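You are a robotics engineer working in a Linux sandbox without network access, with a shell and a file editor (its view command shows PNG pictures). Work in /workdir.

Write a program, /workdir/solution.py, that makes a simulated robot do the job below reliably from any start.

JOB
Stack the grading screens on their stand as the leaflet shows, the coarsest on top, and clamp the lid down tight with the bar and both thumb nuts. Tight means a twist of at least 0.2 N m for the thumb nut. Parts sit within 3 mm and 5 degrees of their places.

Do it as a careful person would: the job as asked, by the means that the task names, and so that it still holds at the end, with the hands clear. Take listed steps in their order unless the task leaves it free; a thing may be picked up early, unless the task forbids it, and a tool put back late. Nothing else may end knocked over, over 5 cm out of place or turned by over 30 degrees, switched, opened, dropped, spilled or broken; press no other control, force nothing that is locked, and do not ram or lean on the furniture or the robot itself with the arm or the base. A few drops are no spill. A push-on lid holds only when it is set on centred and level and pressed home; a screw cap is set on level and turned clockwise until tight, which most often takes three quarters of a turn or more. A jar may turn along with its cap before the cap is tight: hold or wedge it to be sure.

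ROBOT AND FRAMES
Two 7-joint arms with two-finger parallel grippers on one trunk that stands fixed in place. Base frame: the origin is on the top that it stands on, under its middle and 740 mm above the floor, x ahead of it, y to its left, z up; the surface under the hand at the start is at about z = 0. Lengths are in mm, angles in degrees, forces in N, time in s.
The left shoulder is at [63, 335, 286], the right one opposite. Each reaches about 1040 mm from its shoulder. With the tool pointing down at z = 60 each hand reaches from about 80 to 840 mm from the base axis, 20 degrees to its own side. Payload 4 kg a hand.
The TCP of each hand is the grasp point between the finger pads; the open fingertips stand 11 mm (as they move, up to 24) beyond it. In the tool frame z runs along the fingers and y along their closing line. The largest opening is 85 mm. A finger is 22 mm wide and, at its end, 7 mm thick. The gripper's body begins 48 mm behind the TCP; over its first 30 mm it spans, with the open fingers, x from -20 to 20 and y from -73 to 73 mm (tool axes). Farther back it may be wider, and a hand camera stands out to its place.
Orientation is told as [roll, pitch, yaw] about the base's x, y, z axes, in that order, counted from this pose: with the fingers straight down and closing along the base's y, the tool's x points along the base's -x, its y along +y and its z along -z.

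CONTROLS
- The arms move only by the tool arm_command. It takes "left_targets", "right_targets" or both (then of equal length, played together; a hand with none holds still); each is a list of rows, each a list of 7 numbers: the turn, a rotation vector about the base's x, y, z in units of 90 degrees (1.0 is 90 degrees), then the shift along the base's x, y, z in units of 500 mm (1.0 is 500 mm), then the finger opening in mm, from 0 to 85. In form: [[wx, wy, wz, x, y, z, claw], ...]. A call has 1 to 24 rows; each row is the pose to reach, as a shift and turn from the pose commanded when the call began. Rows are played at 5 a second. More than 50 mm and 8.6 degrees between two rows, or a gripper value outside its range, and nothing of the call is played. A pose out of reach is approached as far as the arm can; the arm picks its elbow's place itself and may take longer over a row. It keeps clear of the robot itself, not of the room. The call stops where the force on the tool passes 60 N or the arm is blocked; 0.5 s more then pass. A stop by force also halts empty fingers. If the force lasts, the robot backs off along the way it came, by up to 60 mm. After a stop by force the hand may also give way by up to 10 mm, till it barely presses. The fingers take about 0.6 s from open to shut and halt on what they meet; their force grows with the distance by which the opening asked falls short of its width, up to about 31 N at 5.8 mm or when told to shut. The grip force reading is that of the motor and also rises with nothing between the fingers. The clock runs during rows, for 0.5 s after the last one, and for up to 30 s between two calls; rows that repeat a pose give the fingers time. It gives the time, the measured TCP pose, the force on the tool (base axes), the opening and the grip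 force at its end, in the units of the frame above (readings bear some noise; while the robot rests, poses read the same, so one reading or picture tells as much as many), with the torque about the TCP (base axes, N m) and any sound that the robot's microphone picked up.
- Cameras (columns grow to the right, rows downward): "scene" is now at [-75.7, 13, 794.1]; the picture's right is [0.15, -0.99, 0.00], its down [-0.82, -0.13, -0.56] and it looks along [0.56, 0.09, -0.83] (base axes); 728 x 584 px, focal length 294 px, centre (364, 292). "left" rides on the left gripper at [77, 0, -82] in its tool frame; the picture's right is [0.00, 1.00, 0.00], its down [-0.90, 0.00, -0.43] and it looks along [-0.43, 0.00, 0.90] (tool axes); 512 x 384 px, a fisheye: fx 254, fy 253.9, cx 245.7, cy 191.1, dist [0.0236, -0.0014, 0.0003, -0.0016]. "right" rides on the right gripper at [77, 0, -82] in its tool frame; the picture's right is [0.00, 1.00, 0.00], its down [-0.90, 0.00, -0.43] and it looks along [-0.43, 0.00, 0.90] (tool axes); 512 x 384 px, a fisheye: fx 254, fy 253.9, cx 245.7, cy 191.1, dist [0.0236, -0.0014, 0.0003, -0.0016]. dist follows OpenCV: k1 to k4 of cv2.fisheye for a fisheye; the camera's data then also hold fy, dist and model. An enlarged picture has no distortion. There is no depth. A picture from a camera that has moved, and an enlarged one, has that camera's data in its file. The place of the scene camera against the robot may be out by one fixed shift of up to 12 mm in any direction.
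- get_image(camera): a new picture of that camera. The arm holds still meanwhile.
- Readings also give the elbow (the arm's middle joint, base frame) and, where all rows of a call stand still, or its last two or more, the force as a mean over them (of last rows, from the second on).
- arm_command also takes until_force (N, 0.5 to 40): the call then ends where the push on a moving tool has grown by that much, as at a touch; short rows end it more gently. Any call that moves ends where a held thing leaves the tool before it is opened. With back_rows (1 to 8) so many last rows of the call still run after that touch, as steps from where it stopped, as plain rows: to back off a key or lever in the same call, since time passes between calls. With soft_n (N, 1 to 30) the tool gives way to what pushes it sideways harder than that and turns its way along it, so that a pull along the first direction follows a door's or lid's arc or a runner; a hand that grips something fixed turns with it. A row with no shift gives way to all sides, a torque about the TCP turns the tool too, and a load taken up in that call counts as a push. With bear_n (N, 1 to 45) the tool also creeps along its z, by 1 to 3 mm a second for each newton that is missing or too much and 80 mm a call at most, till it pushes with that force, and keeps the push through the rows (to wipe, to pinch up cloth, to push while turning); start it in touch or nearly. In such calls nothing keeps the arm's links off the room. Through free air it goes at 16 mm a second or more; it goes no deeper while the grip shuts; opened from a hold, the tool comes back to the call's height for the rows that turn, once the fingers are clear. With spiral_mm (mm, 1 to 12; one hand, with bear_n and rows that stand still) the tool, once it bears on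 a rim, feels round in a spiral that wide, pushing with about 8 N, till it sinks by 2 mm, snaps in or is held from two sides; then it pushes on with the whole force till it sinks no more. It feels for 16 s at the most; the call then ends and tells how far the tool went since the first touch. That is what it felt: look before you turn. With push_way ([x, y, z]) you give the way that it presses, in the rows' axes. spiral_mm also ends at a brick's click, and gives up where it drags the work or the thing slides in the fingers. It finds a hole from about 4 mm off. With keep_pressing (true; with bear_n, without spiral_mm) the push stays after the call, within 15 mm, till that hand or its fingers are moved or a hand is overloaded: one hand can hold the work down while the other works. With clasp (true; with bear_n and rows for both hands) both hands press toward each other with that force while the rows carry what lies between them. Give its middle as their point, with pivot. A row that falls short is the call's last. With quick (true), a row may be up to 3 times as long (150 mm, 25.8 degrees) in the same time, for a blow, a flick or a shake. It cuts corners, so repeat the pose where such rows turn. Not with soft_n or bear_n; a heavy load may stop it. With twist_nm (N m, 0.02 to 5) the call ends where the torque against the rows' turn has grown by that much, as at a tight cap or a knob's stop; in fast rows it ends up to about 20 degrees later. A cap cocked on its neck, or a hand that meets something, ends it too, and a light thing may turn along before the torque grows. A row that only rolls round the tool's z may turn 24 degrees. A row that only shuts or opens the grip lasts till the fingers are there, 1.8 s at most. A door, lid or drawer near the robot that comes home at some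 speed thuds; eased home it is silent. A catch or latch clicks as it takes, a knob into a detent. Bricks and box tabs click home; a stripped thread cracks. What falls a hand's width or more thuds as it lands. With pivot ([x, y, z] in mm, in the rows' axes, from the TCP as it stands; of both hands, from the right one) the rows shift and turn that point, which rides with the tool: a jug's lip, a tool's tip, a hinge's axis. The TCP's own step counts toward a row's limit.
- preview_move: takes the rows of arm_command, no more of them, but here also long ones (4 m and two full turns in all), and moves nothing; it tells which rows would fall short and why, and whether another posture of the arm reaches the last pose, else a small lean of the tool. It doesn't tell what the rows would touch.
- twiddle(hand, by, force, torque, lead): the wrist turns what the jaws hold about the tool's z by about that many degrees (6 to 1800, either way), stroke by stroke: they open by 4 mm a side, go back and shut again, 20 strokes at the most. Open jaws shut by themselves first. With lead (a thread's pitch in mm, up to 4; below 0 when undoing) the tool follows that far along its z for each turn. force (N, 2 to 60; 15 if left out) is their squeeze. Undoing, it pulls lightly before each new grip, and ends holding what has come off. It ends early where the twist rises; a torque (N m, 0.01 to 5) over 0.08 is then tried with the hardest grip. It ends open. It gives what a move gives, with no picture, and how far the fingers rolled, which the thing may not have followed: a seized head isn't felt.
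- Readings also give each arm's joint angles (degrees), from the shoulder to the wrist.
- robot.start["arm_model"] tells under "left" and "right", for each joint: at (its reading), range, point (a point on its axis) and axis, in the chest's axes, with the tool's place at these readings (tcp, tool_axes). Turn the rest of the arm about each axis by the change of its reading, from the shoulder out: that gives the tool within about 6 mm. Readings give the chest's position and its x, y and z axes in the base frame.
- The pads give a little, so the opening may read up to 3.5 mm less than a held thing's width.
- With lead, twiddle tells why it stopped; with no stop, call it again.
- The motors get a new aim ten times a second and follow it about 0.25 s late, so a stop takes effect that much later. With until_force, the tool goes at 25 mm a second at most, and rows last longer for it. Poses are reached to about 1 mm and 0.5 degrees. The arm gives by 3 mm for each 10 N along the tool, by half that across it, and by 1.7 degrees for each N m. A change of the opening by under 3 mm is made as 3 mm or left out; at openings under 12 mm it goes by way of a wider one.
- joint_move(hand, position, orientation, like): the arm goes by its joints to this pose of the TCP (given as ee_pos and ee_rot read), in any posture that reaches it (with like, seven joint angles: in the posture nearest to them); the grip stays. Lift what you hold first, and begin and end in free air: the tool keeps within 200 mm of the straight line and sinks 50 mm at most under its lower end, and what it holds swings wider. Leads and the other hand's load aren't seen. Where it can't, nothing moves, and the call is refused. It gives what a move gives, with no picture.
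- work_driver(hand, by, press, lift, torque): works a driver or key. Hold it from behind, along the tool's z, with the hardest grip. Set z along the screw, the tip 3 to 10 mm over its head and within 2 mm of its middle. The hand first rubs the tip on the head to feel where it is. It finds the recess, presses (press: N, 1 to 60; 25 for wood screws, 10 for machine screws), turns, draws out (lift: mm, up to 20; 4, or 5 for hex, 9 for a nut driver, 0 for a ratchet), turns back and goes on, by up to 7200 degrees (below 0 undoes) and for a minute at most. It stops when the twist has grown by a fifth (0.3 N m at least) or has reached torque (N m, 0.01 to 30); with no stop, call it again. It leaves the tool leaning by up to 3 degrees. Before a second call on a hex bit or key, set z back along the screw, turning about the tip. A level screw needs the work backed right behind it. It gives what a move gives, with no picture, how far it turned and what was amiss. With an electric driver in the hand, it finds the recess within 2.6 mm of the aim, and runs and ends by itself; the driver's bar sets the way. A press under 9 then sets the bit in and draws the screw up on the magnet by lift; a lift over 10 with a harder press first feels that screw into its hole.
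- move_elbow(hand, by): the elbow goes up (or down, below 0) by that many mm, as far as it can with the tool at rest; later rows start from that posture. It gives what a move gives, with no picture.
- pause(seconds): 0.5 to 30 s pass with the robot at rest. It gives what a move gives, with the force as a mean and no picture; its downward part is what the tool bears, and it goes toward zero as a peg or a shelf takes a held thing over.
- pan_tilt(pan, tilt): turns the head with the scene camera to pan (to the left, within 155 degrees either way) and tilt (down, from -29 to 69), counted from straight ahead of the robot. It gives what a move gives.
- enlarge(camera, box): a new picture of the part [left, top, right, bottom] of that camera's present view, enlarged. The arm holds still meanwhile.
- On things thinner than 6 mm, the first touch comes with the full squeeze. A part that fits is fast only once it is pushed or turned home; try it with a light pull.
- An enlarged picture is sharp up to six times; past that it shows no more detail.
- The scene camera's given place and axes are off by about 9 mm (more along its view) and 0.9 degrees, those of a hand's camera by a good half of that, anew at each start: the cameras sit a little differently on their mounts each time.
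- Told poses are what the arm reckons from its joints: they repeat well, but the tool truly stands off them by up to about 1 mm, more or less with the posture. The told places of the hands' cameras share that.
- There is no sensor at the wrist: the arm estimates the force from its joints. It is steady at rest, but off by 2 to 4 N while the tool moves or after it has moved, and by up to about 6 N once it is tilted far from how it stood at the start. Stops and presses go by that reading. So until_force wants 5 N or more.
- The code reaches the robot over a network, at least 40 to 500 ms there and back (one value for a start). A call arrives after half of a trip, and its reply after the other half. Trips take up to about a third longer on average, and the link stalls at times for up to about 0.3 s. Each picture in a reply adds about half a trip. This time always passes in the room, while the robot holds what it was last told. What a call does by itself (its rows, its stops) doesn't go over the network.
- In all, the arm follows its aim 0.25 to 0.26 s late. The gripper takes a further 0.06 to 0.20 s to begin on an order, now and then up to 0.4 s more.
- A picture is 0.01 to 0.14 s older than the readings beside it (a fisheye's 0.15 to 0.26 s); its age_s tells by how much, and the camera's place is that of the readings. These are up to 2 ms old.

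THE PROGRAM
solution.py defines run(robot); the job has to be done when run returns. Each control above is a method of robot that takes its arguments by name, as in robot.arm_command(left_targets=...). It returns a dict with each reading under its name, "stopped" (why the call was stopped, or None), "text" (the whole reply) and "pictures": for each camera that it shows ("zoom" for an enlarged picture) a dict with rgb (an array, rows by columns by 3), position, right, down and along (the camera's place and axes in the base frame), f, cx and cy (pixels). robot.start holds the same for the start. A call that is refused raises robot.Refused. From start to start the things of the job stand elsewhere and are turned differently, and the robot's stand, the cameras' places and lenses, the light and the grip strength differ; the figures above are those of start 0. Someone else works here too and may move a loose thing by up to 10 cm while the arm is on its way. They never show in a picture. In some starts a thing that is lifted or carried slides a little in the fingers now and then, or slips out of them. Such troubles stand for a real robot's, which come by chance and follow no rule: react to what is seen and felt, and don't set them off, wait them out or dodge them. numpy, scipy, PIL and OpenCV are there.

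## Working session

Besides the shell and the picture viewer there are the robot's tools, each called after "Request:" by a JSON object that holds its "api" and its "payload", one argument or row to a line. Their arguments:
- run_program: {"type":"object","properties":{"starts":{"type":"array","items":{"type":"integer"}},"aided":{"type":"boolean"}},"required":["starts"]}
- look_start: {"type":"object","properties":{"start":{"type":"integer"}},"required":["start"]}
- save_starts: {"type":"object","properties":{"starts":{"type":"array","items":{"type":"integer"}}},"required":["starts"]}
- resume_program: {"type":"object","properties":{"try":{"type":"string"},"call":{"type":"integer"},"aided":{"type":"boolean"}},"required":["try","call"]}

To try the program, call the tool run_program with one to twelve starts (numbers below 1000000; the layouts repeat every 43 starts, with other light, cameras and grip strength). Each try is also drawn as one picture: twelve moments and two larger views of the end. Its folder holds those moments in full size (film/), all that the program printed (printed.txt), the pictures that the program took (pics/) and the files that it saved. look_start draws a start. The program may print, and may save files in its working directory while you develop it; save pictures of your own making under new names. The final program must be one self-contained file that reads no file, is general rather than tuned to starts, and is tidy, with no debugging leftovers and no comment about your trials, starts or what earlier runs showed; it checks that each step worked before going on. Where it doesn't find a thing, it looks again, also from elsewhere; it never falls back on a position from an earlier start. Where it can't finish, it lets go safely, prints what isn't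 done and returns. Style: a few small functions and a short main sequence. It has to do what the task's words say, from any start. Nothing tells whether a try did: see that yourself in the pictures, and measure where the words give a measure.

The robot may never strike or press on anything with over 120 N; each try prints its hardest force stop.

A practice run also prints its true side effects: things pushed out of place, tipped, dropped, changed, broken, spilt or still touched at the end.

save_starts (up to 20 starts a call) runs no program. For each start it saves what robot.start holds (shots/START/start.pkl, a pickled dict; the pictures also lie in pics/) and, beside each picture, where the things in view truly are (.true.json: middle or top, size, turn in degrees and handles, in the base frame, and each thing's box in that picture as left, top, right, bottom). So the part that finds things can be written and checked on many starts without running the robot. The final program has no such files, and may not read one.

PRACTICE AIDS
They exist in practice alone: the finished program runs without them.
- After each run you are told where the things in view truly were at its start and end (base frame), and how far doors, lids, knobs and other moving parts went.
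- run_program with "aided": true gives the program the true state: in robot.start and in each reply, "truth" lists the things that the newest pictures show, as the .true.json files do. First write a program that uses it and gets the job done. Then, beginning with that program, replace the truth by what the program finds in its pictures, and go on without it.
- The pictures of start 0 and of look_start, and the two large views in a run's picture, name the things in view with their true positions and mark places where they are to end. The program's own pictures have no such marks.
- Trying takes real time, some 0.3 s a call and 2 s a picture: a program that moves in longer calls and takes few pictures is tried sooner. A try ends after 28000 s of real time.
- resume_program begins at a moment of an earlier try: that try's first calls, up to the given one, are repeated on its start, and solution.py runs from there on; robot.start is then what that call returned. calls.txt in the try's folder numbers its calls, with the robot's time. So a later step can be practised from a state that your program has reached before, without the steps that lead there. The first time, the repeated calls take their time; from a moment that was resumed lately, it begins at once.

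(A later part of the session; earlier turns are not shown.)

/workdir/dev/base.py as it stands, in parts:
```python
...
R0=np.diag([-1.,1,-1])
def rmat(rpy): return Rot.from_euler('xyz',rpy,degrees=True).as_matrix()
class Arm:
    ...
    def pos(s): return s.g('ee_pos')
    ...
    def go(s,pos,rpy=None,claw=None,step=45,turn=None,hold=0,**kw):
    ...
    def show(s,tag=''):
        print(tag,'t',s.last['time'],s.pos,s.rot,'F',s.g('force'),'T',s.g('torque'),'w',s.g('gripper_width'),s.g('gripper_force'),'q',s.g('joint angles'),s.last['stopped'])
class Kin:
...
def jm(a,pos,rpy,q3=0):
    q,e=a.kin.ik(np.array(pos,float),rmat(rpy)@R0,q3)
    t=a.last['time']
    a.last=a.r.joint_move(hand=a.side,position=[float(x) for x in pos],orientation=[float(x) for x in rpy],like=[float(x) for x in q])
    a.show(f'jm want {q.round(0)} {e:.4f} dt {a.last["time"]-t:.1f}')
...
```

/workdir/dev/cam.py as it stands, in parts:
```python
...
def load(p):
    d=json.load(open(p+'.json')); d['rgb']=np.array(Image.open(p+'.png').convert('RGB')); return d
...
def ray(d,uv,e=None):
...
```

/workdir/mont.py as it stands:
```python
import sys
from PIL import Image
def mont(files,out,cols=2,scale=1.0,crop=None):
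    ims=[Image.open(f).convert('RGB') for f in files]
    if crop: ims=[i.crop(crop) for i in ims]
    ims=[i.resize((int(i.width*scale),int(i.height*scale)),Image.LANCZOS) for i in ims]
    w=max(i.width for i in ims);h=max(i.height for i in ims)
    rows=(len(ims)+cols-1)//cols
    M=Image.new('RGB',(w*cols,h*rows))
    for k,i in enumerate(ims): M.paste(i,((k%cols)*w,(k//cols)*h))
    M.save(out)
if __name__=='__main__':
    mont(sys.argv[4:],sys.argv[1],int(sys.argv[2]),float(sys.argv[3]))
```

```bash
cd /workdir/runs/005_start0/; cat printed.txt; cd pics; python3 /workdir/mont.py /tmp/m1.png 3 1.25 *zoom.png; cat *zoom.json
```

```text
jm want [ 21.   9.   0.  98.   0.  73. 159.] 0.0000 dt 3.4 t 3.4 [399.7 200.3 300. ] [ 0.  -0.2  0. ] F [-0.6 -0.6 -0.8] T [ 0.2  -0.11  0.02] w 85.1 0.0 q [ 20.4   8.5  -0.4  98.5   0.1  72.8 159.2] None
time: 3.4
left_ee_pos: [399.7, 200.3, 300.0]
left_ee_rot: [0.0, -0.2, 0.0]
left_force: [-0.6, -0.6, -0.8]
left_torque: [0.2, -0.11, 0.02]
left_gripper_width: 85.1
left_gripper_force: 0.0
left_joint angles: [20.4, 8.5, -0.4, 98.5, 0.1, 72.8, 159.2]
left_elbow: [120.2, 313.1, 701.9]
right_ee_pos: [275.6, -367.4, 365.1]
right_ee_rot: [0.0, 0.0, 0.0]
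right_force: [0.1, 0.0, -0.1]
right_torque: [0.01, 0.01, -0.01]
right_gripper_width: 85.1
right_gripper_force: 0.1
right_joint angles: [-82.9, -22.3, -44.5, 105.7, -15.4, 90.6, -139.5]
right_elbow: [33.1, -168.0, 672.9]
chest position: [0.0, -0.0, 285.8]
chest axes: [[1.0, 0.0, 0.0], [0.0, 1.0, 0.0], [0.0, 0.0, 1.0]]
head pan, tilt: [8.8, 55.7]
jm want [  6.  -5.   0. 107.  -0.  78. -96.] 0.0000 dt 8.3 t 8.3 [ 330.3 -299.5  329.7] [-0.2  0.2 90. ] F [ 0.6 -0.3 -0.6] T [0.01 0.07 0.05] w 85.1 0.1 q [  2.8  -4.9  -3.3 107.    0.   77.8 -96. ] None
STOP stopped in row 9 (right hand): the arm was blocked; the commanded pose is now the measured one
 t 10.8 [ 384.  -216.2  276.3] [ -0.8 -51.7  92. ] F [-0.7  3.7 -0.9] T [-0.38 -0.36 -0.07] w 85.1 0.0 q [-11.7  17.6  12.5 117.  -49.7  80.6 -39.3] stopped in row 9 (right hand): the arm was blocked; the commanded pose is now the measured one
 t 12.5 [399.8 200.5 129.8] [0.1 0.  0. ] F [-1.6 -0.6  1.1] T [ 0.19 -0.21  0.12] w 85.1 0.0 q [ 19.2  22.   -2.  116.8   1.3  41.2 158. ] None
 t 16.3 [400.6 198.9 129.6] [ 0.2  0.1 89.9] F [-0.5 -0.7  0.7] T [ 0.08  0.02 -0.01] w 24.9 0.0 q [ 37.5  22.7  22.1 117.3 -12.6  42.3  82.5] None
 t 20.1 [400.3 199.9 130.7] [  -0.2   -0.1 -179.9] F [ 0.1 -0.1  0.5] T [-0.06  0.07  0.03] w 24.9 0.0 q [ 55.9  27.1  47.8 117.9 -27.3  46.7   8. ] None
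 t 22.9 [ 329.8 -300.5  330.5] [-0.2  0.1 89.6] F [ 0.4 -0.1 -0.4] T [0.   0.07 0.07] w 85.1 0.1 q [  6.5  -5.1   0.4 107.    0.1  77.9 -96.5] None
 t 24.3 [399.5 200.8 260. ] [  0.    0.2 180. ] F [0.2 0.3 0.6] T [-0.01  0.06 -0.02] w 0.0 25.2 q [ 64.5  13.7  54.2 105.3 -12.   66.9  -6.3] None
pre t 30.4 [269.6  -8.1  34.7] [  0.2  -0.1 179.9] F [-2.4 -0.6  1.6] T [ 0.19 -0.01  0.06] w 0.0 24.9 q [ 80.1  39.8  31.9 116.5 -37.6  34.1 -21.8] None
STOP stopped in row 5 (left hand): the force on the tool changed by as much as was asked; the commanded pose now lies on the row's line, as far along as the tool got
touch t 32.2 [269.9  -8.4  29.4] [  0.2   0.  179.9] F [-1.9 -1.  -0.3] T [ 0.14 -0.21  0.16] w 0.0 24.9 q [ 79.6  40.4  31.2 116.7 -38.2  33.1 -21.4] stopped in row 5 (left hand): the force on the tool changed by as much as was asked; the commanded pose now lies on the row's line, as far along as the tool got
[-3.3, -1.36, 0.18]
pre t 41.5 [334.8  -8.5  50.4] [  0.1   0.1 179.9] F [-0.3 -0.9  1. ] T [ 0.1  -0.02  0.06] w 0.0 24.5 q [ 74.7  41.5  35.8 108.8 -36.1  41.2 -17.5] None
STOP stopped in row 8 (left hand): the force on the tool changed by as much as was asked; the commanded pose now lies on the row's line, as far along as the tool got
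touch t 43.9 [335.4  -7.5  39.9] [  0.1   0.1 179.9] F [-0.8 -0.5  2.1] T [ 0.04 -0.17  0.16] w 0.0 24.5 q [ 73.8  42.6  34.6 109.2 -37.   39.7 -16.7] stopped in row 8 (left hand): the force on the tool changed by as much as was asked; the commanded pose now lies on the row's line, as far along as the tool got
[-1.04, -0.58, 1.61]
pre t 52.3 [346.6  66.3 235.1] [  0.    0.  179.8] F [-0.6 -0.7  0.7] T [ 0.13 -0.11  0.02] w 0.0 25.0 q [ 79.7  19.1  49.3 103.8 -16.   64.4 -24.7] None
STOP stopped in row 11 (left hand): the force on the tool changed by as much as was asked; the commanded pose now lies on the row's line, as far along as the tool got
touch t 55.3 [346.6  66.7 219.8] [  0.    0.  179.8] F [0.1 0.1 1.7] T [ 0.08 -0.02  0.08] w 0.0 25.4 q [ 78.8  20.2  48.4 105.5 -17.   61.9 -23.8] stopped in row 11 (left hand): the force on the tool changed by as much as was asked; the commanded pose now lies on the row's line, as far along as the tool got
[0.17, -0.15, 1.27]
tr t 62.0 [199.8 100.2 239.4] [  0.   -0.4 -89.9] F [-0.6 -0.1  1.3] T [ 0.22  0.01 -0.12] w 0.0 25.2 q [ 112.9   -3.2   53.2  122.     2.8   59.6 -151.3] None
[ 74.  344.  706.2] [  58.39   -0.4     0.    120.4     0.01   60.01 -148.39]
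tr t 65.4 [ 200.6 -150.5  240.2] [  -0.2    0.5 -179.9] F [0.  0.5 0. ] T [-0.02  0.08  0.06] w 0.0 25.1 q [ 93.   30.8  31.4  81.2 -15.7  72.5 -60.6] None
[ 54.9 112.  646. ] [ 73.59  28.94   0.    80.51   0.    70.56 -73.59]
tr t 68.7 [ 450.  -199.9  240.5] [ 0.1 -0.3 89.9] F [-1.   0.1 -0.4] T [-0.01 -0.09  0.01] w 0.0 25.1 q [56.  55.2 10.1 30.4 -8.2 95.  39.1] None
[258.3  45.9 525.1] [53.54 54.94  0.   31.07 -0.   94.   36.46]
tr t 72.3 [550.1 198.3 239.9] [  0.   0. 100.] F [-0.3 -1.7  1.4] T [ 0.31  0.   -0.08] w 0.0 25.5 q [24.3 30.1 15.6 79.3 -8.2 71.7 71.8] None
[255.9 248.1 649.1] [14.71 29.84  0.   78.98  0.   71.18 65.3 ]
tr t 76.5 [329.9 331.4 240.5] [   0.2    0.1 -159.9] F [-0.1 -0.3  0.7] T [ 0.09 -0.01 -0.04] w 0.0 25.6 q [ 34.9  -1.7  35.2 121.3   1.   60.  -20.3] None
[ 56.  340.9 706.9] [ -0.27  -0.31   0.   120.3    0.01  60.01 -19.72]
tr t 79.7 [277.5  -6.9 239.4] [  0.1   0.  179.9] F [ 0.9 -1.2  0.3] T [0.21 0.21 0.  ] w 0.0 25.0 q [ 65.2  16.4  10.7 100.3  -3.4  63.5 -53.2] None
[115.  223.  689.1] [ 57.12  16.58   0.    99.8    0.    63.62 -57.11]
{"position": [385.8, -328.3, 267.3], "right": [-0.9997, -0.0214, -0.0069], "down": [-0.0115, 0.2209, 0.9753], "along": [-0.0193, 0.9751, -0.2211], "f": 585.9, "cx": 254.9, "cy": 256.1, "age_s": 0.221}{"position": [386.0, -328.3, 267.2], "right": [-0.9997, -0.0214, -0.0066], "down": [-0.0112, 0.2211, 0.9752], "along": [-0.0193, 0.9751, -0.2213], "f": 585.9, "cx": 254.9, "cy": 256.1, "age_s": 0.205}{"position": [385.9, -328.3, 267.1], "right": [-0.9997, -0.0214, -0.0065], "down": [-0.0111, 0.221, 0.9753], "along": [-0.0194, 0.9751, -0.2212], "f": 585.9, "cx": 254.9, "cy": 256.1, "age_s": 0.222}
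```

View /tmp/m1.png

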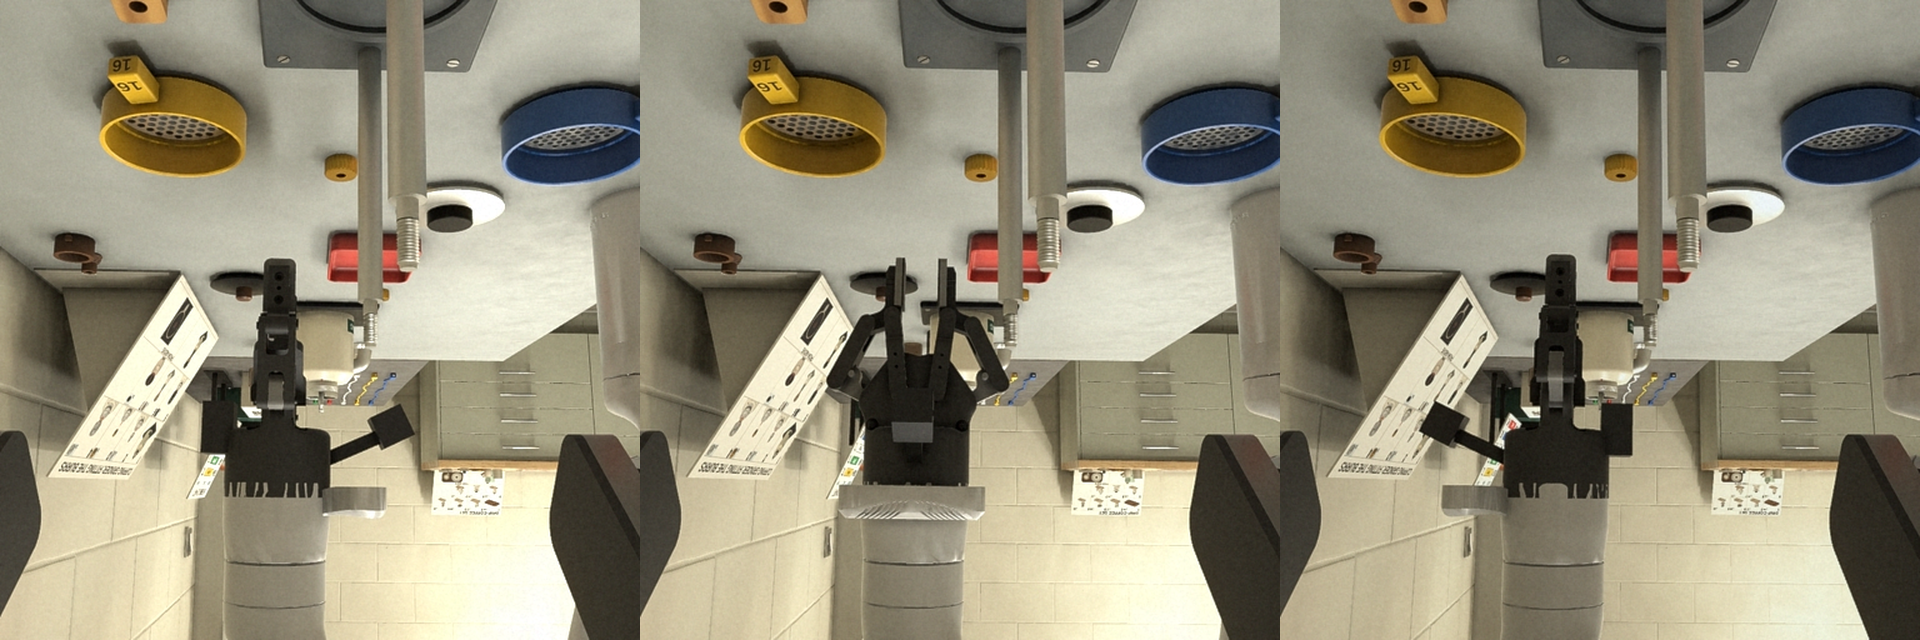

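```bash
cd /workdir; cat > /tmp/a.py <<'E'
import sys,glob; sys.path.insert(0,'dev')
from cam import *
np.set_printoptions(suppress=True,precision=1,linewidth=200)
Z=[load(f[:-4]) for f in sorted(glob.glob('runs/005_start0/pics/*zoom.png'))]
def pl(d,uv,y):
    p,V=ray(d,np.array(uv)/1.25); return p+V*((y-p[1])/V[:,1:2])
print('yaw0 rel TCP'); 
for n,uv,y in [('tip',(279,259),155),('camlow',(398,404),187),('camout',(413,436),187),('camin',(368,422),187),('camtop',(385,450),187),('blocklo',(201,401),185),('blockhi',(201,453),185),('base',(228,428),200),('base2',(329,432),200),('vis',(386,487),200),('vis2',(386,517),200),('wr',(224,560),200),('wr',(326,560),200),('kn',(252,380),180),('kn',(305,380),180)]:
    print(n,pl(Z[0],[uv],y)-[399.8,200.5,129.8])
for n,uv,y in [('tip',(900-640,257),190),('kn',(828-640,385),190),('kn',(1008-640,385),190),('kn',(866-640,315),190),('cam',(892-640,394),110),('cam',(934-640,442),110),('vis',(839-640,487),150),('vis',(984-640,515),150),('base',(863-640,470),200),('base',(970-640,470),200)]:
    print(n,pl(Z[1],[uv],y)-[400.6,198.9,129.6])
print('rod')
for n,uv,y in [('tip',(407,272),-82),('sh',(387,197),-82),('sh',(425,197),-82),('th',(397,218),-82),('th',(419,218),-82),('tip',(372,349),66),('sh',(360,300),66),('sh',(383,300),66)]:
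    print(n,pl(Z[0],[uv],y))
d=load('runs/004_start0/pics/054_zoom')
def pl2(uv,y):
    p,V=ray(d,(np.array([uv])-[665,665])/1.3); return p+V*((y-p[1])/V[:,1:2])
for n,uv,y in [('sh',(767,765),-82),('sh',(887,765),-82),('th',(797,831),-82),('th',(862,831),-82),('thend',(797,966),-82),('tip',(812,988),-82),('tip',(850,988),-82),
   ('rimtop',(805,1196),150),('rimtop',(1165,1196),150),('wallbot',(805,1090),150),('wallbot',(1167,1090),150),('spig',(818,1072),150),('spig',(1150,1072),150),('tab',(683,1105),140),('tab',(803,1153),140),('ftip',(730,1092),135)]:
    print(n,pl2(uv,y))
E
python3 /tmp/a.py; ls runs/005_start0/film
```

```text
yaw0 rel TCP
tip [[  4.  -45.5 -14.9]]
camlow [[-80.6 -13.5  80.6]]
camout [[-90.7 -13.5 102.9]]
camin [[-59.3 -13.5  93.4]]
camtop [[-71.  -13.5 112.7]]
blocklo [[ 57.6 -15.5  80. ]]
blockhi [[ 56.1 -15.5 115.8]]
base [[39.7 -0.5 97.5]]
base2 [[-32.5  -0.5  99.7]]
vis [[-72.8  -0.5 137.8]]
vis2 [[-72.5  -0.5 158.2]]
wr [[ 39.4  -0.5 187.4]]
wr [[-30.7  -0.5 187.1]]
kn [[ 22.1 -20.5  65.6]]
kn [[-14.9 -20.5  65.2]]
tip [[ 18.8  -8.9 -27.4]]
kn [[67.4 -8.9 68.2]]
kn [[-60.4  -8.9  67. ]]
kn [[42.3 -8.9 16.9]]
cam [[ 16.3 -88.9  84. ]]
cam [[ -9.2 -88.9 112.2]]
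vis [[ 51.1 -48.9 138.5]]
vis [[-41.  -48.9 155.2]]
base [[ 41.6   1.1 126.8]]
base [[-33.9   1.1 126.3]]
rod
tip [[350.  -82.  193.8]]
sh [[356.7 -82.  165.8]]
sh [[343.  -82.  165.6]]
th [[353.2 -82.  173.7]]
th [[345.3 -82.  173.6]]
tip [[348.6  66.  193.8]]
sh [[355.   66.  166.1]]
sh [[342.2  66.  166. ]]
sh [[356.8 -82.  167.1]]
sh [[343.  -82.  167.1]]
th [[353.4 -82.  174.6]]
th [[345.9 -82.  174.7]]
thend [[353.5 -82.  190.1]]
tip [[351.8 -82.  192.6]]
tip [[347.4 -82.  192.6]]
rimtop [[385.9 150.  262.9]]
rimtop [[282.6 150.  263.2]]
wallbot [[385.7 150.  232.4]]
wallbot [[281.9 150.  232.7]]
spig [[382.  150.  227.3]]
spig [[286.8 150.  227.5]]
tab [[418.4 140.  235.3]]
tab [[384.9 140.  248.8]]
ftip [[404.3 135.  231.1]]
00_0s.png
01_8s.png
02_16s.png
03_29s.png
04_35s.png
05_40s.png
06_47s.png
07_52s.png
08_58s.png
09_72s.png
10_80s.png
11_80s.png
```

```bash
cd /workdir; cat > dev/e4.py <<'E'
def dirv(a): return np.array([np.cos(np.radians(a)),np.sin(np.radians(a)),0])
def run(robot):
    L=Arm(robot,'left'); R=Arm(robot,'right')
    L.kin=Kin(robot.start,'left'); R.kin=Kin(robot.start,'right')
    T={}
    for t in robot.start['truth']: T.setdefault(t['name'].replace(' grading screen',''),[]).append(t)
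    S=np.array([346.8,-8.2,0])
    def snap(a,box=None,names=()):
        r=robot.get_image(camera=a.side) if box is None else robot.enlarge(camera=a.side,box=box)
        for t in r.get('truth',[]):
            if any(n in t['name'] for n in names): print('   TRUTH',t['name'],t['centre'],t['yaw'],t['tilt'],t['foot_top_z'])
    def park(a): jm(a,[380,330 if a is L else -320,300],[0,0,180])
    park(L); park(R)
    def up(p,z): return np.array([p[0],p[1],z])
    prev=None
    for k,(n,a) in enumerate((('catch pan',R),('blue',L),('green',R),('yellow',L),('red',L))):
        if prev is not None and prev is not a: park(prev)
        prev=a
        t=T[n][0]; y=(t['yaw']-90+180)%360-180; g=np.array(t['centre'])+53.5*dirv(y)
        if n=='green': pitch=0
        jm(a,up(g,240),[0,0,y]); a.go(up(g,110),[0,0,y],claw=45); snap(a)
        a.go(up(g,29),[0,0,y]); a.go(up(g,29),[0,0,y]); a.show('at')
        a.go(a.pos,claw=0,hold=3); a.show('grip'); zg=a.pos[2]
        a.go(up(g,240),[0,0,y]); snap(a)
        p=S+71*dirv(180); z=zg+13+26*k
        jm(a,up(p,240),[0,0,180]); a.go(up(p,z+14),[0,0,180]); a.go(up(p,z+12),[0,0,180]); a.show('above'); snap(a,names=[n])
        a.go(up(p,z-6),[0,0,180],step=2,until_force=7); a.show(f'down {a.pos[2]-zg:.1f}'); snap(a,names=[n])
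        a.go(a.pos,claw=40,hold=2); a.go(up(p,z+70),[0,0,180]); snap(a,names=[n]); a.go(up(p,240),[0,0,180])
E
cat dev/base.py dev/e4.py > solution.py
```

```text
(no output)
```

Request:
{"api": "run_program", "payload": {
  "starts": [0],
  "aided": true
}}

```text
start 0: the program ran to its end; ended at 198 s after 95 calls; force stops 0; side effects: none; picture: runs/006_start0/film.png
truly, at the start (base frame, mm): catch pan middle [454.0, -210.0, 16.0], turned -90.0 degrees; blue grading screen middle [175.0, 154.0, 16.0], turned -38.0 degrees; green grading screen middle [230.0, -327.0, 16.0], turned 34.0 degrees; yellow grading screen middle [484.0, 148.0, 16.0], turned 12.0 degrees; red grading screen middle [196.0, -110.0, 16.0], turned 151.0 degrees; screen lid middle [244.0, 337.0, 12.0], turned -163.0 degrees; clamp bar middle [479.0, -45.0, 7.0], turned 92.0 degrees; thumb nut middle [354.0, 248.0, 7.0], turned 69.0 degrees; thumb nut middle [442.0, -401.0, 7.0], turned 24.0 degrees; grading leaflet middle [640.0, -250.0, 133.0], turned -90.0 degrees
truly, at the end (base frame, mm): catch pan middle [329.0, -9.0, 32.0], turned -90.0 degrees; blue grading screen middle [330.0, -9.0, 58.0], turned -90.0 degrees; green grading screen middle [230.0, -327.0, 16.0], turned 34.0 degrees; yellow grading screen middle [330.0, -10.0, 84.0], turned -90.0 degrees; red grading screen middle [330.0, -9.0, 110.0], turned -92.0 degrees; screen lid middle [244.0, 337.0, 12.0], turned -163.0 degrees; clamp bar middle [479.0, -45.0, 7.0], turned 92.0 degrees; thumb nut middle [354.0, 248.0, 7.0], turned 69.0 degrees; thumb nut middle [442.0, -401.0, 7.0], turned 24.0 degrees; grading leaflet middle [640.0, -250.0, 133.0], turned -90.0 degrees
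 82.    0.   70. -130.] 0.0001 dt 53.8 t 137.2 [495.1  96.1 239.5] [  0.1   0.2 -78.1] F [ 0.1 -0.9  1. ] T [0.07 0.11 0.03] w 40.1 0.2 q [  30.    28.2    2.8   81.8   -1.2   70.1 -129.1] None
at t 141.4 [495.4  95.5  29.4] [ -0.1  -0.2 -77.6] F [-1.2 -1.7  1.1] T [ 0.12 -0.03 -0.02] w 44.8 0.1 q [  29.2   44.9    1.9   96.3   -2.4   38.9 -128.4] None
grip t 143.7 [495.2  95.9  28.8] [ -0.1   0.  -77.6] F [-0.7 -1.   0.7] T [ 0.01 -0.05  0.  ] w 19.9 30.9 q [  29.4   45.     2.1   96.2   -2.4   38.9 -128.5] None
jm want [ 57.  17.   0. 100.   0.  64. -57.] 0.0000 dt 5.3 t 151.6 [276.1  -8.5 239.6] [  0.1  -0.1 179.9] F [-0.3 -1.5 -0.1] T [ 0.28 -0.07 -0.03] w 19.9 30.8 q [ 55.4  16.6  -2.4  99.9   0.7  63.5 -57.8] None
above t 155.0 [276.   -8.  132.9] [   0.     0.3 -179.6] F [ 0.5  0.6 -0.9] T [-0.08  0.25  0.1 ] w 19.9 31.1 q [ 55.9  25.4  -2.1 110.1   1.6  44.5 -59.3] None
   TRUTH yellow grading screen [330.0, -7.0, 120.0] -89.0 0 [104.0, 137.0]
down 85.0 t 158.3 [275.9  -8.1 113.8] [ -0.1   0.  179.9] F [ 0.2 -0.6 -0.3] T [0.06 0.11 0.23] w 19.9 30.9 q [ 55.7  27.5  -2.2 111.2   1.7  41.4 -58.8] None
   TRUTH yellow grading screen [330.0, -8.0, 101.0] -90.0 0 [85.0, 117.0]
   TRUTH yellow grading screen [330.0, -10.0, 84.0] -90.0 0 [68.0, 100.0]
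jm want [67. 19.  0. 96.  0. 65. 52.] 0.0000 dt 6.5 t 170.3 [222.1 -63.2 239.9] [ 0.2 -0.1 61. ] F [ 0.4 -0.7  0.9] T [0.09 0.19 0.06] w 40.1 0.1 q [65.2 19.7 -2.9 95.2  1.1 65.2 50.6] None
at t 174.6 [222.9 -62.6  28.1] [ 0.   0.2 61.1] F [-0.6 -1.2  0.3] T [0.16 0.02 0.02] w 44.8 0.1 q [ 65.8  39.6  -2.  110.5   2.2  29.8  49.7] None
grip t 176.7 [222.9 -62.9  29.2] [ 0.   0.3 61. ] F [-0.7  0.2  3.7] T [ 0.06  0.02 -0.04] w 19.9 31.0 q [ 65.7  39.5  -2.1 110.5   2.2  29.9  49.7] None
jm want [ 57.  17.   0. 100.   0.  64. -57.] 0.0000 dt 6.9 t 186.2 [275.7  -8.7 239.4] [  0.   0. 180.] F [ 0.3 -0.6 -0.6] T [0.03 0.14 0.04] w 19.9 30.9 q [ 57.8  16.6   0.6  99.9  -0.2  63.6 -57.1] None
above t 189.2 [275.1  -7.9 158.8] [  0.   0. 180.] F [ 0.5  0.  -0.5] T [-0.03  0.07  0.03] w 19.9 30.7 q [ 57.5  22.8   0.2 108.1  -0.2  49.2 -57.2] None
   TRUTH red grading screen [330.0, -8.0, 145.0] -90.0 0 [129.0, 161.0]
down 110.9 t 192.6 [275.6  -7.9 140.1] [  0.   -0.1 180. ] F [ 0.6 -0.7  0.3] T [0.19 0.15 0.07] w 19.9 30.8 q [ 57.4  24.6   0.2 109.5  -0.2  46.  -57.1] None
   TRUTH red grading screen [331.0, -8.0, 126.0] -90.0 0 [110.0, 143.0]
   TRUTH red grading screen [330.0, -9.0, 110.0] -92.0 0 [94.0, 126.0]
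```

```bash
cd /workdir/runs/006_start0/; cut -c1-230 printed.txt; ls pics/*.png; tail -1 calls.txt
```

```text
jm want [ -0.   3.   0. 105.   0.  72.   0.] 0.0001 dt 7.9 t 7.9 [379.7 329.9 299.9] [  0.    0.1 179.9] F [-0.2  0.6  1.8] T [ 0.01 -0.11  0.1 ] w 85.1 0.0 q [  2.9   2.7   3.2 105.2  -0.1  72.    0.4] None
jm want [  2.   3.   0. 105.  -0.  72.  -2.] 0.0001 dt 15.8 t 15.8 [ 379.7 -320.2  300.2] [   0.     0.2 -179.8] F [-0.8 -1.5  0. ] T [ 0.28 -0.07 -0.09] w 85.1 0.0 q [ -2.3   2.8  -4.  105.1   0.2  71.9  -1.6] None
jm want [ 19.  12.   0. 107.  -0.  62. -19.] 0.0000 dt 2.2 t 18.0 [ 400.3 -209.9  239.9] [   0.1    0.  -179.9] F [-0.7  0.  -0.1] T [-0.16 -0.09  0.01] w 85.1 0.2 q [ 16.4  11.7  -3.4 106.6   0.8  61.9 -20.1] None
at t 22.3 [ 400.8 -209.7   28.9] [ -0.3   0.  179.7] F [ 0.2 -0.8 -0.1] T [ 0.07  0.06 -0.02] w 45.2 0.0 q [ 18.7  35.2  -0.4 122.7  -0.2  21.9 -19.1] None
grip t 24.4 [ 400.5 -210.    29.1] [ -0.3   0.  179.7] F [ 0.4 -1.1  0.5] T [ 0.1   0.13 -0.04] w 19.9 31.1 q [ 18.7  35.1  -0.4 122.8  -0.2  21.9 -19.1] None
jm want [ 56.  15.   0. 102.  -0.  63. -56.] 0.0000 dt 3.4 t 29.8 [275.4  -7.9 240.1] [  -0.2    0.  -179.9] F [-0.1 -0.5 -1.7] T [ 0.1   0.06 -0.09] w 19.9 31.2 q [ 55.3  14.7  -0.8 102.4   0.1  62.7 -56.1] None
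above t 32.9 [275.9  -7.4  54.8] [  0.2   0.  179.6] F [-0.6 -1.1 -0.8] T [0.16 0.02 0.03] w 19.9 30.5 q [ 55.7  33.5  -0.5 116.5   0.8  30.1 -57.2] None
   TRUTH catch pan [330.0, -8.0, 41.0] -90.0 0 [25.0, 58.0]
STOP stopped in row 8 (right hand): the force on the tool changed by as much as was asked; the commanded pose now lies on the row's line, as far along as the tool got
down 15.1 t 35.9 [276.3  -8.8  44.2] [ -0.4   0.4 179.6] F [ 0.9 -1.2  0.1] T [ 0.11  0.19 -0.02] w 19.9 30.8 q [ 55.7  34.5  -0.4 117.9   0.8  27.  -57.1] stopped in row 8 (right hand): the force on the tool changed by as much as
   TRUTH catch pan [330.0, -9.0, 33.0] -90.0 2 [14.0, 52.0]
   TRUTH catch pan [329.0, -9.0, 32.0] -90.0 0 [16.0, 48.0]
jm want [  2.   3.   0. 105.  -0.  72.  -2.] 0.0001 dt 3.7 t 45.1 [ 379.8 -319.8  300.1] [   0.1    0.1 -179.8] F [-0.5 -0.2 -0.6] T [ 0.09  0.   -0.17] w 40.1 0.1 q [  6.2   2.6   4.8 105.3  -0.1  72.   -1.3] None
jm want [  69.   -5.    0.  125.    0.   60. -121.] 0.0000 dt 44.4 t 52.3 [142.4 112.1 239.8] [  -0.1    0.1 -127.9] F [-0.8 -0.5  0.2] T [ 0.22 -0.12  0.03] w 85.1 0.0 q [  70.    -5.4    0.8  125.     0.2   60.5 -121.4] None
at t 58.9 [142.6 109.8  29.9] [   0.1   -0.3 -128.3] F [-0.9 -0.6  1.2] T [ 0.11 -0.14 -0.04] w 45.2 0.0 q [  58.    30.5  -14.2  145.2   54.7    8.4 -176.5] None
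grip t 60.9 [142.5 109.9  29.8] [   0.    -0.3 -128.2] F [-0.4 -0.2  2.1] T [ 0.08 -0.1  -0.05] w 19.9 31.2 q [  58.    30.5  -14.2  145.1   54.6    8.5 -176.4] None
jm want [ 57.  17.   0. 100.   0.  64. -57.] 0.0000 dt 4.5 t 67.7 [275.6  -8.4 239.8] [  -0.1    0.  -179.8] F [-1.   0.6 -0.6] T [-0.14  0.01  0.02] w 19.9 31.0 q [ 56.6  16.6  -1.   99.7   0.4  63.7 -57.9] None
above t 70.6 [275.7  -8.4  81.3] [   0.    -0.1 -179.8] F [ 0.1 -0.3  0.7] T [0.01 0.14 0.05] w 19.9 30.8 q [ 56.4  31.2  -1.1 113.    0.8  35.9 -58.2] None
   TRUTH blue grading screen [330.0, -8.0, 68.0] -89.0 0 [51.0, 84.0]
STOP stopped in row 8 (left hand): the force on the tool changed by as much as was asked; the commanded pose now lies on the row's line, as far along as the tool got
down 41.7 t 73.6 [275.2  -8.5  71.5] [  0.1   0.  179.8] F [-1.9 -1.5  1.1] T [ 0.2  -0.15  0.07] w 19.9 31.0 q [ 56.5  32.3  -1.1 113.7   1.   33.9 -58.1] stopped in row 8 (left hand): the force on the tool changed by as much as 
   TRUTH blue grading screen [330.0, -9.0, 58.0] -90.0 1 [42.0, 75.0]
   TRUTH blue grading screen [330.0, -9.0, 58.0] -90.0 0 [42.0, 74.0]
jm want [ -0.   3.   0. 105.   0.  72.   0.] 0.0001 dt 3.9 t 83.4 [379.7 330.3 300.1] [  0.    0.2 179.8] F [-0.5 -0.4  0.1] T [ 0.13 -0.18  0.  ] w 40.1 0.0 q [  7.7   2.5   8.4 105.4  -0.4  72.    1. ] None
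jm want [-12. -10.   0. 129.  -0.  61. 136.] 0.0000 dt 46.2 t 91.3 [ 259.9 -371.   240.1] [ -0.1  -0.1 -56.1] F [ 0.3 -0.2 -0.8] T [ 0.03  0.13 -0.09] w 40.1 0.1 q [ -9.   -9.9   2.3 128.6   0.6  61.3 134.9] None
STOP stopped in row 1 (right hand): the arm was blocked (upper arm on something outside); the commanded pose is now the measured one
at t 97.4 [ 260.2 -371.7   97.2] [ -0.1  -0.6 -55.4] F [-0.8 -1.  -0.1] T [ 0.26 -0.09 -0.01] w 44.8 0.1 q [-52.7  18.6 -50.2 145.1  34.5  26.6  97. ] stopped in row 1 (right hand): the arm was blocked (upper arm on something outs
grip t 99.5 [ 260.2 -371.8   97.2] [ -0.1  -0.6 -55.4] F [-1.  -1.2 -0.3] T [ 0.29 -0.09 -0.03] w 0.0 25.1 q [-52.7  18.6 -50.2 145.1  34.5  26.6  97. ] None
jm want [ 56.  15.   0. 102.  -0.  63. -56.] 0.0000 dt 12.4 t 114.9 [275.8  -7.8 240. ] [ -0.1   0.  180. ] F [ 0.  -0.6  0.1] T [ 0.08 -0.02 -0.12] w 0.0 24.7 q [ 55.5  14.8  -0.5 102.2   0.1  62.9 -56.1] None
above t 117.3 [275.4  -7.7 174.1] [ -0.1   0.  180. ] F [-0.9  0.3  0.8] T [-0.09 -0.08  0.  ] w 0.0 25.5 q [ 55.4  19.9  -0.8 109.1   0.3  50.9 -56.4] None
   TRUTH green grading screen [230.0, -327.0, 16.0] 34.0 0 [0.0, 32.0]
down 58.4 t 120.4 [276.2  -8.6 155.6] [  0.   0. 180.] F [ 0.   0.5 -0.3] T [-0.06 -0.03 -0.09] w 0.0 24.9 q [ 55.2  21.6  -0.8 110.7   0.3  47.6 -56.3] None
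   TRUTH green grading screen [230.0, -327.0, 16.0] 34.0 0 [0.0, 32.0]
   TRUTH green grading screen [230.0, -327.0, 16.0] 34.0 0 [0.0, 32.0]
jm want [  2.   3.   0. 105.  -0.  72.  -2.] 0.0001 dt 3.8 t 129.6 [ 380.5 -320.4  300.1] [   0.     0.1 -180. ] F [ 0.   0.5 -0.6] T [-0.06  0.11 -0.09] w 40.1 0.0 q [  9.5   2.6   8.5 105.3  -0.4  72.   -0.9] None
jm want [  28.   28.    0.   82.    0.   70. -130.] 0.0001 dt 53.8 t 137.2 [495.1  96.1 239.5] [  0.1   0.2 -78.1] F [ 0.1 -0.9  1. ] T [0.07 0.11 0.03] w 40.1 0.2 q [  30.    28.2    2.8   81.8   -1.2   70.1 -129.1] None
at t 141.4 [495.4  95.5  29.4] [ -0.1  -0.2 -77.6] F [-1.2 -1.7  1.1] T [ 0.12 -0.03 -0.02] w 44.8 0.1 q [  29.2   44.9    1.9   96.3   -2.4   38.9 -128.4] None
grip t 143.7 [495.2  95.9  28.8] [ -0.1   0.  -77.6] F [-0.7 -1.   0.7] T [ 0.01 -0.05  0.  ] w 19.9 30.9 q [  29.4   45.     2.1   96.2   -2.4   38.9 -128.5] None
jm want [ 57.  17.   0. 100.   0.  64. -57.] 0.0000 dt 5.3 t 151.6 [276.1  -8.5 239.6] [  0.1  -0.1 179.9] F [-0.3 -1.5 -0.1] T [ 0.28 -0.07 -0.03] w 19.9 30.8 q [ 55.4  16.6  -2.4  99.9   0.7  63.5 -57.8] None
above t 155.0 [276.   -8.  132.9] [   0.     0.3 -179.6] F [ 0.5  0.6 -0.9] T [-0.08  0.25  0.1 ] w 19.9 31.1 q [ 55.9  25.4  -2.1 110.1   1.6  44.5 -59.3] None
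   TRUTH yellow grading screen [330.0, -7.0, 120.0] -89.0 0 [104.0, 137.0]
down 85.0 t 158.3 [275.9  -8.1 113.8] [ -0.1   0.  179.9] F [ 0.2 -0.6 -0.3] T [0.06 0.11 0.23] w 19.9 30.9 q [ 55.7  27.5  -2.2 111.2   1.7  41.4 -58.8] None
   TRUTH yellow grading screen [330.0, -8.0, 101.0] -90.0 0 [85.0, 117.0]
   TRUTH yellow grading screen [330.0, -10.0, 84.0] -90.0 0 [68.0, 100.0]
jm want [67. 19.  0. 96.  0. 65. 52.] 0.0000 dt 6.5 t 170.3 [222.1 -63.2 239.9] [ 0.2 -0.1 61. ] F [ 0.4 -0.7  0.9] T [0.09 0.19 0.06] w 40.1 0.1 q [65.2 19.7 -2.9 95.2  1.1 65.2 50.6] None
at t 174.6 [222.9 -62.6  28.1] [ 0.   0.2 61.1] F [-0.6 -1.2  0.3] T [0.16 0.02 0.02] w 44.8 0.1 q [ 65.8  39.6  -2.  110.5   2.2  29.8  49.7] None
grip t 176.7 [222.9 -62.9  29.2] [ 0.   0.3 61. ] F [-0.7  0.2  3.7] T [ 0.06  0.02 -0.04] w 19.9 31.0 q [ 65.7  39.5  -2.1 110.5   2.2  29.9  49.7] None
jm want [ 57.  17.   0. 100.   0.  64. -57.] 0.0000 dt 6.9 t 186.2 [275.7  -8.7 239.4] [  0.   0. 180.] F [ 0.3 -0.6 -0.6] T [0.03 0.14 0.04] w 19.9 30.9 q [ 57.8  16.6   0.6  99.9  -0.2  63.6 -57.1] None
above t 189.2 [275.1  -7.9 158.8] [  0.   0. 180.] F [ 0.5  0.  -0.5] T [-0.03  0.07  0.03] w 19.9 30.7 q [ 57.5  22.8   0.2 108.1  -0.2  49.2 -57.2] None
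   TRUTH red grading screen [330.0, -8.0, 145.0] -90.0 0 [129.0, 161.0]
down 110.9 t 192.6 [275.6  -7.9 140.1] [  0.   -0.1 180. ] F [ 0.6 -0.7  0.3] T [0.19 0.15 0.07] w 19.9 30.8 q [ 57.4  24.6   0.2 109.5  -0.2  46.  -57.1] None
   TRUTH red grading screen [331.0, -8.0, 126.0] -90.0 0 [110.0, 143.0]
   TRUTH red grading screen [330.0, -9.0, 110.0] -92.0 0 [94.0, 126.0]
pics/000_left.png
pics/000_right.png
pics/000_scene.png
pics/007_right.png
pics/014_right.png
pics/019_right.png
pics/021_right.png
pics/025_right.png
pics/032_left.png
pics/039_left.png
pics/044_left.png
pics/046_left.png
pics/050_left.png
pics/057_right.png
pics/063_right.png
pics/069_right.png
pics/071_right.png
pics/075_right.png
pics/082_left.png
pics/088_left.png
pics/093_left.png
pics/095_left.png
pics/098_left.png
pics/103_left.png
pics/109_left.png
pics/114_left.png
pics/116_left.png
pics/120_left.png
95 198.2 s arm_command
```

```bash
cd /workdir; cat >> dev/base.py <<'E'
def dirv(a): return np.array([np.cos(np.radians(a)),np.sin(np.radians(a)),0])
def up(p,z): return np.array([p[0],p[1],z])
def tcp(tip,rpy,d=23.5): return np.array(tip)-d*(rmat(rpy)@R0)[:,2]
def snap(a,box=None,names=()):
    r=a.r.get_image(camera=a.side) if box is None else a.r.enlarge(camera=a.side,box=box)
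    for t in r.get('truth',[]):
        if any(n in t['name'] for n in names): print('   TRUTH',t['name'],t['centre'],t['yaw'],t['tilt'],t['foot_top_z'])
    return r
E
cat > dev/e5.py <<'E'
def run(robot):
    L=Arm(robot,'left'); R=Arm(robot,'right')
    L.kin=Kin(robot.start,'left'); R.kin=Kin(robot.start,'right')
    T={}
    for t in robot.start['truth']: T.setdefault(t['name'].replace(' grading screen',''),[]).append(t)
    S=np.array([347,-8.6,0])
    def park(a): jm(a,[380,330 if a is L else -320,400],[0,0,180])
    park(L); park(R)
    r=robot.preview_move(right_targets=[[0,0,0,-0.3,0,-0.7,85],[0,0,0,0,0,-0.2,85]]); print({k:v for k,v in r.items()})
    r=robot.preview_move(right_targets=[[0,0,0,0,0,-0.2,85]]); print({k:v for k,v in r.items()})
    robot.enlarge(camera='scene',box=[240,250,560,420])
    prev=None
    for k,(n,a,lean) in enumerate((('catch pan',R,0),('blue',L,8),('green',R,13),('yellow',L,0),('red',L,0))):
        if prev is not None and prev is not a: park(prev)
        prev=a
        t=T[n][0]; y=(t['yaw']-90+180)%360-180; o=[0,lean,y]; g=tcp(up(np.array(t['centre'])+53.5*dirv(y),6),o)
        jm(a,up(g,240),o); a.go(up(g,110),o,claw=45); snap(a)
        a.go(g,o); a.show('at')
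        a.go(a.pos,claw=0,hold=3); zg=a.pos[2]
        a.go(up(g,240),o); snap(a)
        o=[0,lean,180]; p=tcp(up(S+71*dirv(180),6),o); z=zg+16+26*k
        jm(a,up(p,240),o); a.go(up(p,z+10),o)
        a.go(up(p,z-3),o,step=2,until_force=7); a.show(f'down {a.pos[2]-zg:.1f}')
        a.go(a.pos,claw=40,hold=2); a.go(up(p,z+70),o); snap(a,names=[n]); a.go(up(p,240),o)
    a=L; n='screen lid'; o=[0,16,0]; g=tcp(up(T[n][0]['centre'],14),o,21)
    jm(a,up(g,240),[0,16,30]); o=[0,16,30];g=tcp(up(T[n][0]['centre'],14),o,21)
    a.go(up(g,110),o,claw=65); snap(a); a.go(g,o); a.show('at'); snap(a); a.go(a.pos,claw=0,hold=3); a.show('grip'); zg=a.pos[2]
    a.go(up(g,250),o); snap(a,names=[n])
    o=[0,16,180]; p=tcp(up(S,14),o,21); z=zg+146
    jm(a,up(p,250),o); a.go(up(p,z+12),o); snap(a,names=[n])
    a.go(up(p,z-6),o,step=2,until_force=7); a.show(f'down {a.pos[2]-zg:.1f}')
    a.go(a.pos,claw=60,hold=2); a.go(up(p,260),o); snap(a,names=[n])
    n='clamp bar'; o=[0,0,-88]; g=tcp(up(T[n][0]['centre'],3),o,23)
    o=[0,0,92]
    jm(a,up(g,250),o); a.go(up(g,110),o,claw=50); snap(a); a.go(g,o); a.show('at'); snap(a); a.go(a.pos,claw=0,hold=3); a.show('grip'); zg=a.pos[2]
    a.go(up(g,250),o); snap(a,names=[n])
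    o=[0,0,90]; jm(a,up(S,250),o); snap(a,names=[n])
    a.go(up(S,zg+200),o);a.go(up(S,zg+200),o); snap(a,names=[n])
E
cat dev/base.py dev/e5.py > solution.py
```

```text
(no output)
```

Request:
{"api": "run_program", "payload": {
  "starts": [0],
  "aided": true
}}

```text
start 0: the program ran to its end; ended at 242 s after 106 calls; force stops 0; side effects: screen bar is still touched; picture: runs/007_start0/film.png
truly, at the start (base frame, mm): catch pan middle [454.0, -210.0, 16.0], turned -90.0 degrees; blue grading screen middle [175.0, 154.0, 16.0], turned -38.0 degrees; green grading screen middle [230.0, -327.0, 16.0], turned 34.0 degrees; yellow grading screen middle [484.0, 148.0, 16.0], turned 12.0 degrees; red grading screen middle [196.0, -110.0, 16.0], turned 151.0 degrees; screen lid middle [244.0, 337.0, 12.0], turned -163.0 degrees; clamp bar middle [479.0, -45.0, 7.0], turned 92.0 degrees; thumb nut middle [354.0, 248.0, 7.0], turned 69.0 degrees; thumb nut middle [442.0, -401.0, 7.0], turned 24.0 degrees; grading leaflet middle [640.0, -250.0, 133.0], turned -90.0 degrees
truly, at the end (base frame, mm): catch pan middle [329.0, -9.0, 32.0], turned -91.0 degrees; blue grading screen middle [329.0, -9.0, 58.0], turned -90.0 degrees; green grading screen middle [330.0, -9.0, 84.0], turned -90.0 degrees; yellow grading screen middle [331.0, -9.0, 110.0], turned -91.0 degrees; red grading screen middle [331.0, -9.0, 136.0], turned -90.0 degrees; screen lid middle [244.0, 338.0, 12.0], turned -159.0 degrees; clamp bar middle [348.0, -9.0, 204.0], turned 90.0 degrees; thumb nut middle [354.0, 248.0, 7.0], turned 69.0 degrees; thumb nut middle [442.0, -401.0, 7.0], turned 24.0 degrees; grading leaflet middle [640.0, -250.0, 133.0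], turned -90.0 degrees
30.2  49.3] None
jm want [ 57.  17.   0. 100.   0.  64. -57.] 0.0000 dt 7.0 t 170.7 [275.9  -8.7 240.4] [ -0.1  -0.1 179.8] F [-0.5 -0.7 -0.3] T [ 0.06 -0.01 -0.09] w 19.9 31.0 q [ 56.3  16.7  -1.2  99.6   0.4  63.9 -57.4] None
down 119.6 t 174.2 [275.9  -9.1 149. ] [   0.     0.3 -179.8] F [-0.8  0.5  5.1] T [0.03 0.02 0.08] w 19.9 31.0 q [ 56.6  23.8  -1.2 108.7   1.   47.4 -58.6] None
   TRUTH red grading screen [331.0, -9.0, 136.0] -90.0 0 [120.0, 152.0]
jm want [-11.   0.   0. 122.  -5.  73. 163.] 0.0000 dt 12.1 t 191.5 [250.  336.9 240.1] [ 0.1 15.9 30. ] F [-0.6  0.4  1.3] T [ 0.07 -0.17  0.02] w 40.1 0.0 q [ -2.6   0.1   8.2 122.3  -5.3  72.6 163.1] None
at t 194.9 [248.5 339.9  33.7] [ 0.1 15.9 30. ] F [ 0.8 -0.4  2.8] T [ 0.17  0.02 -0.01] w 64.8 0.1 q [-17.4  32.5  -7.9 139.7  -2.6  23.2 162.8] None
grip t 197.7 [249.1 339.8  35.4] [-0.2 16.1 30. ] F [ 0.5 -0.4  5.1] T [ 0.21 -0.06 -0.12] w 44.1 30.4 q [-18.1  32.3  -8.3 139.5  -2.7  23.7 163.1] None
STOP stopped in row 4 (left hand): the held thing left the tool; the commanded pose is now the measured one
   TRUTH screen lid [244.0, 338.0, 12.0] -159.0 0 [0.0, 24.0]
jm want [ 60.  15.   0. 102.  17.  56. -68.] 0.0000 dt 13.0 t 212.2 [340.7  -8.8 250.6] [  0.1  15.9 179.7] F [ 1.4 -0.7  0.6] T [0.29 0.38 0.06] w 0.0 24.1 q [ 57.8  15.4  -2.5 101.8  17.4  55.9 -68.8] None
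   TRUTH screen lid [244.0, 338.0, 12.0] -159.0 0 [0.0, 24.0]
down 139.9 t 216.6 [341.1  -8.9 175.3] [   0.    15.9 -179.8] F [ 1.2 -0.3  1. ] T [0.15 0.27 0.23] w 0.0 24.7 q [ 59.   21.4  -1.1 109.3  20.9  43.2 -74.6] None
   TRUTH screen lid [244.0, 338.0, 12.0] -159.0 0 [0.0, 24.0]
jm want [42. 37.  0. 64.  0. 79. 46.] 0.0000 dt 7.2 t 227.5 [478.7 -44.3 249.9] [ 0.   0.2 92. ] F [ 0.4 -0.3  0.6] T [-0.05  0.03  0.09] w 60.8 0.0 q [40.5 37.  -2.2 64.5  1.2 78.3 45.5] None
at t 230.9 [478.3 -44.9  25.9] [ 0.  -0.3 92.1] F [ 1.  -0.5  1.6] T [0.07 0.09 0.1 ] w 50.7 0.1 q [41.3 51.7 -1.1 80.5  1.5 48.  45. ] None
grip t 233.4 [478.  -44.7  26.1] [-0.1 -0.3 92. ] F [ 1.  -0.8  1.2] T [0.11 0.09 0.11] w 27.9 31.1 q [41.3 51.7 -1.1 80.6  1.5 47.9 45. ] None
   TRUTH clamp bar [479.0, -46.0, 231.0] 92.0 0 [223.0, 239.0]
jm want [50. 21.  0. 91.  0. 68. 40.] 0.0001 dt 2.8 t 238.3 [346.7  -9.1 250.5] [ 0.  -0.1 90. ] F [ 1.3 -0.1  0.4] T [ 0.14  0.17 -0.07] w 27.9 31.1 q [48.3 21.4 -1.9 90.6  0.8 68.1 39.7] None
   TRUTH clamp bar [347.0, -10.0, 231.0] 90.0 0 [224.0, 239.0]
   TRUTH clamp bar [348.0, -9.0, 204.0] 90.0 0 [197.0, 212.0]
```

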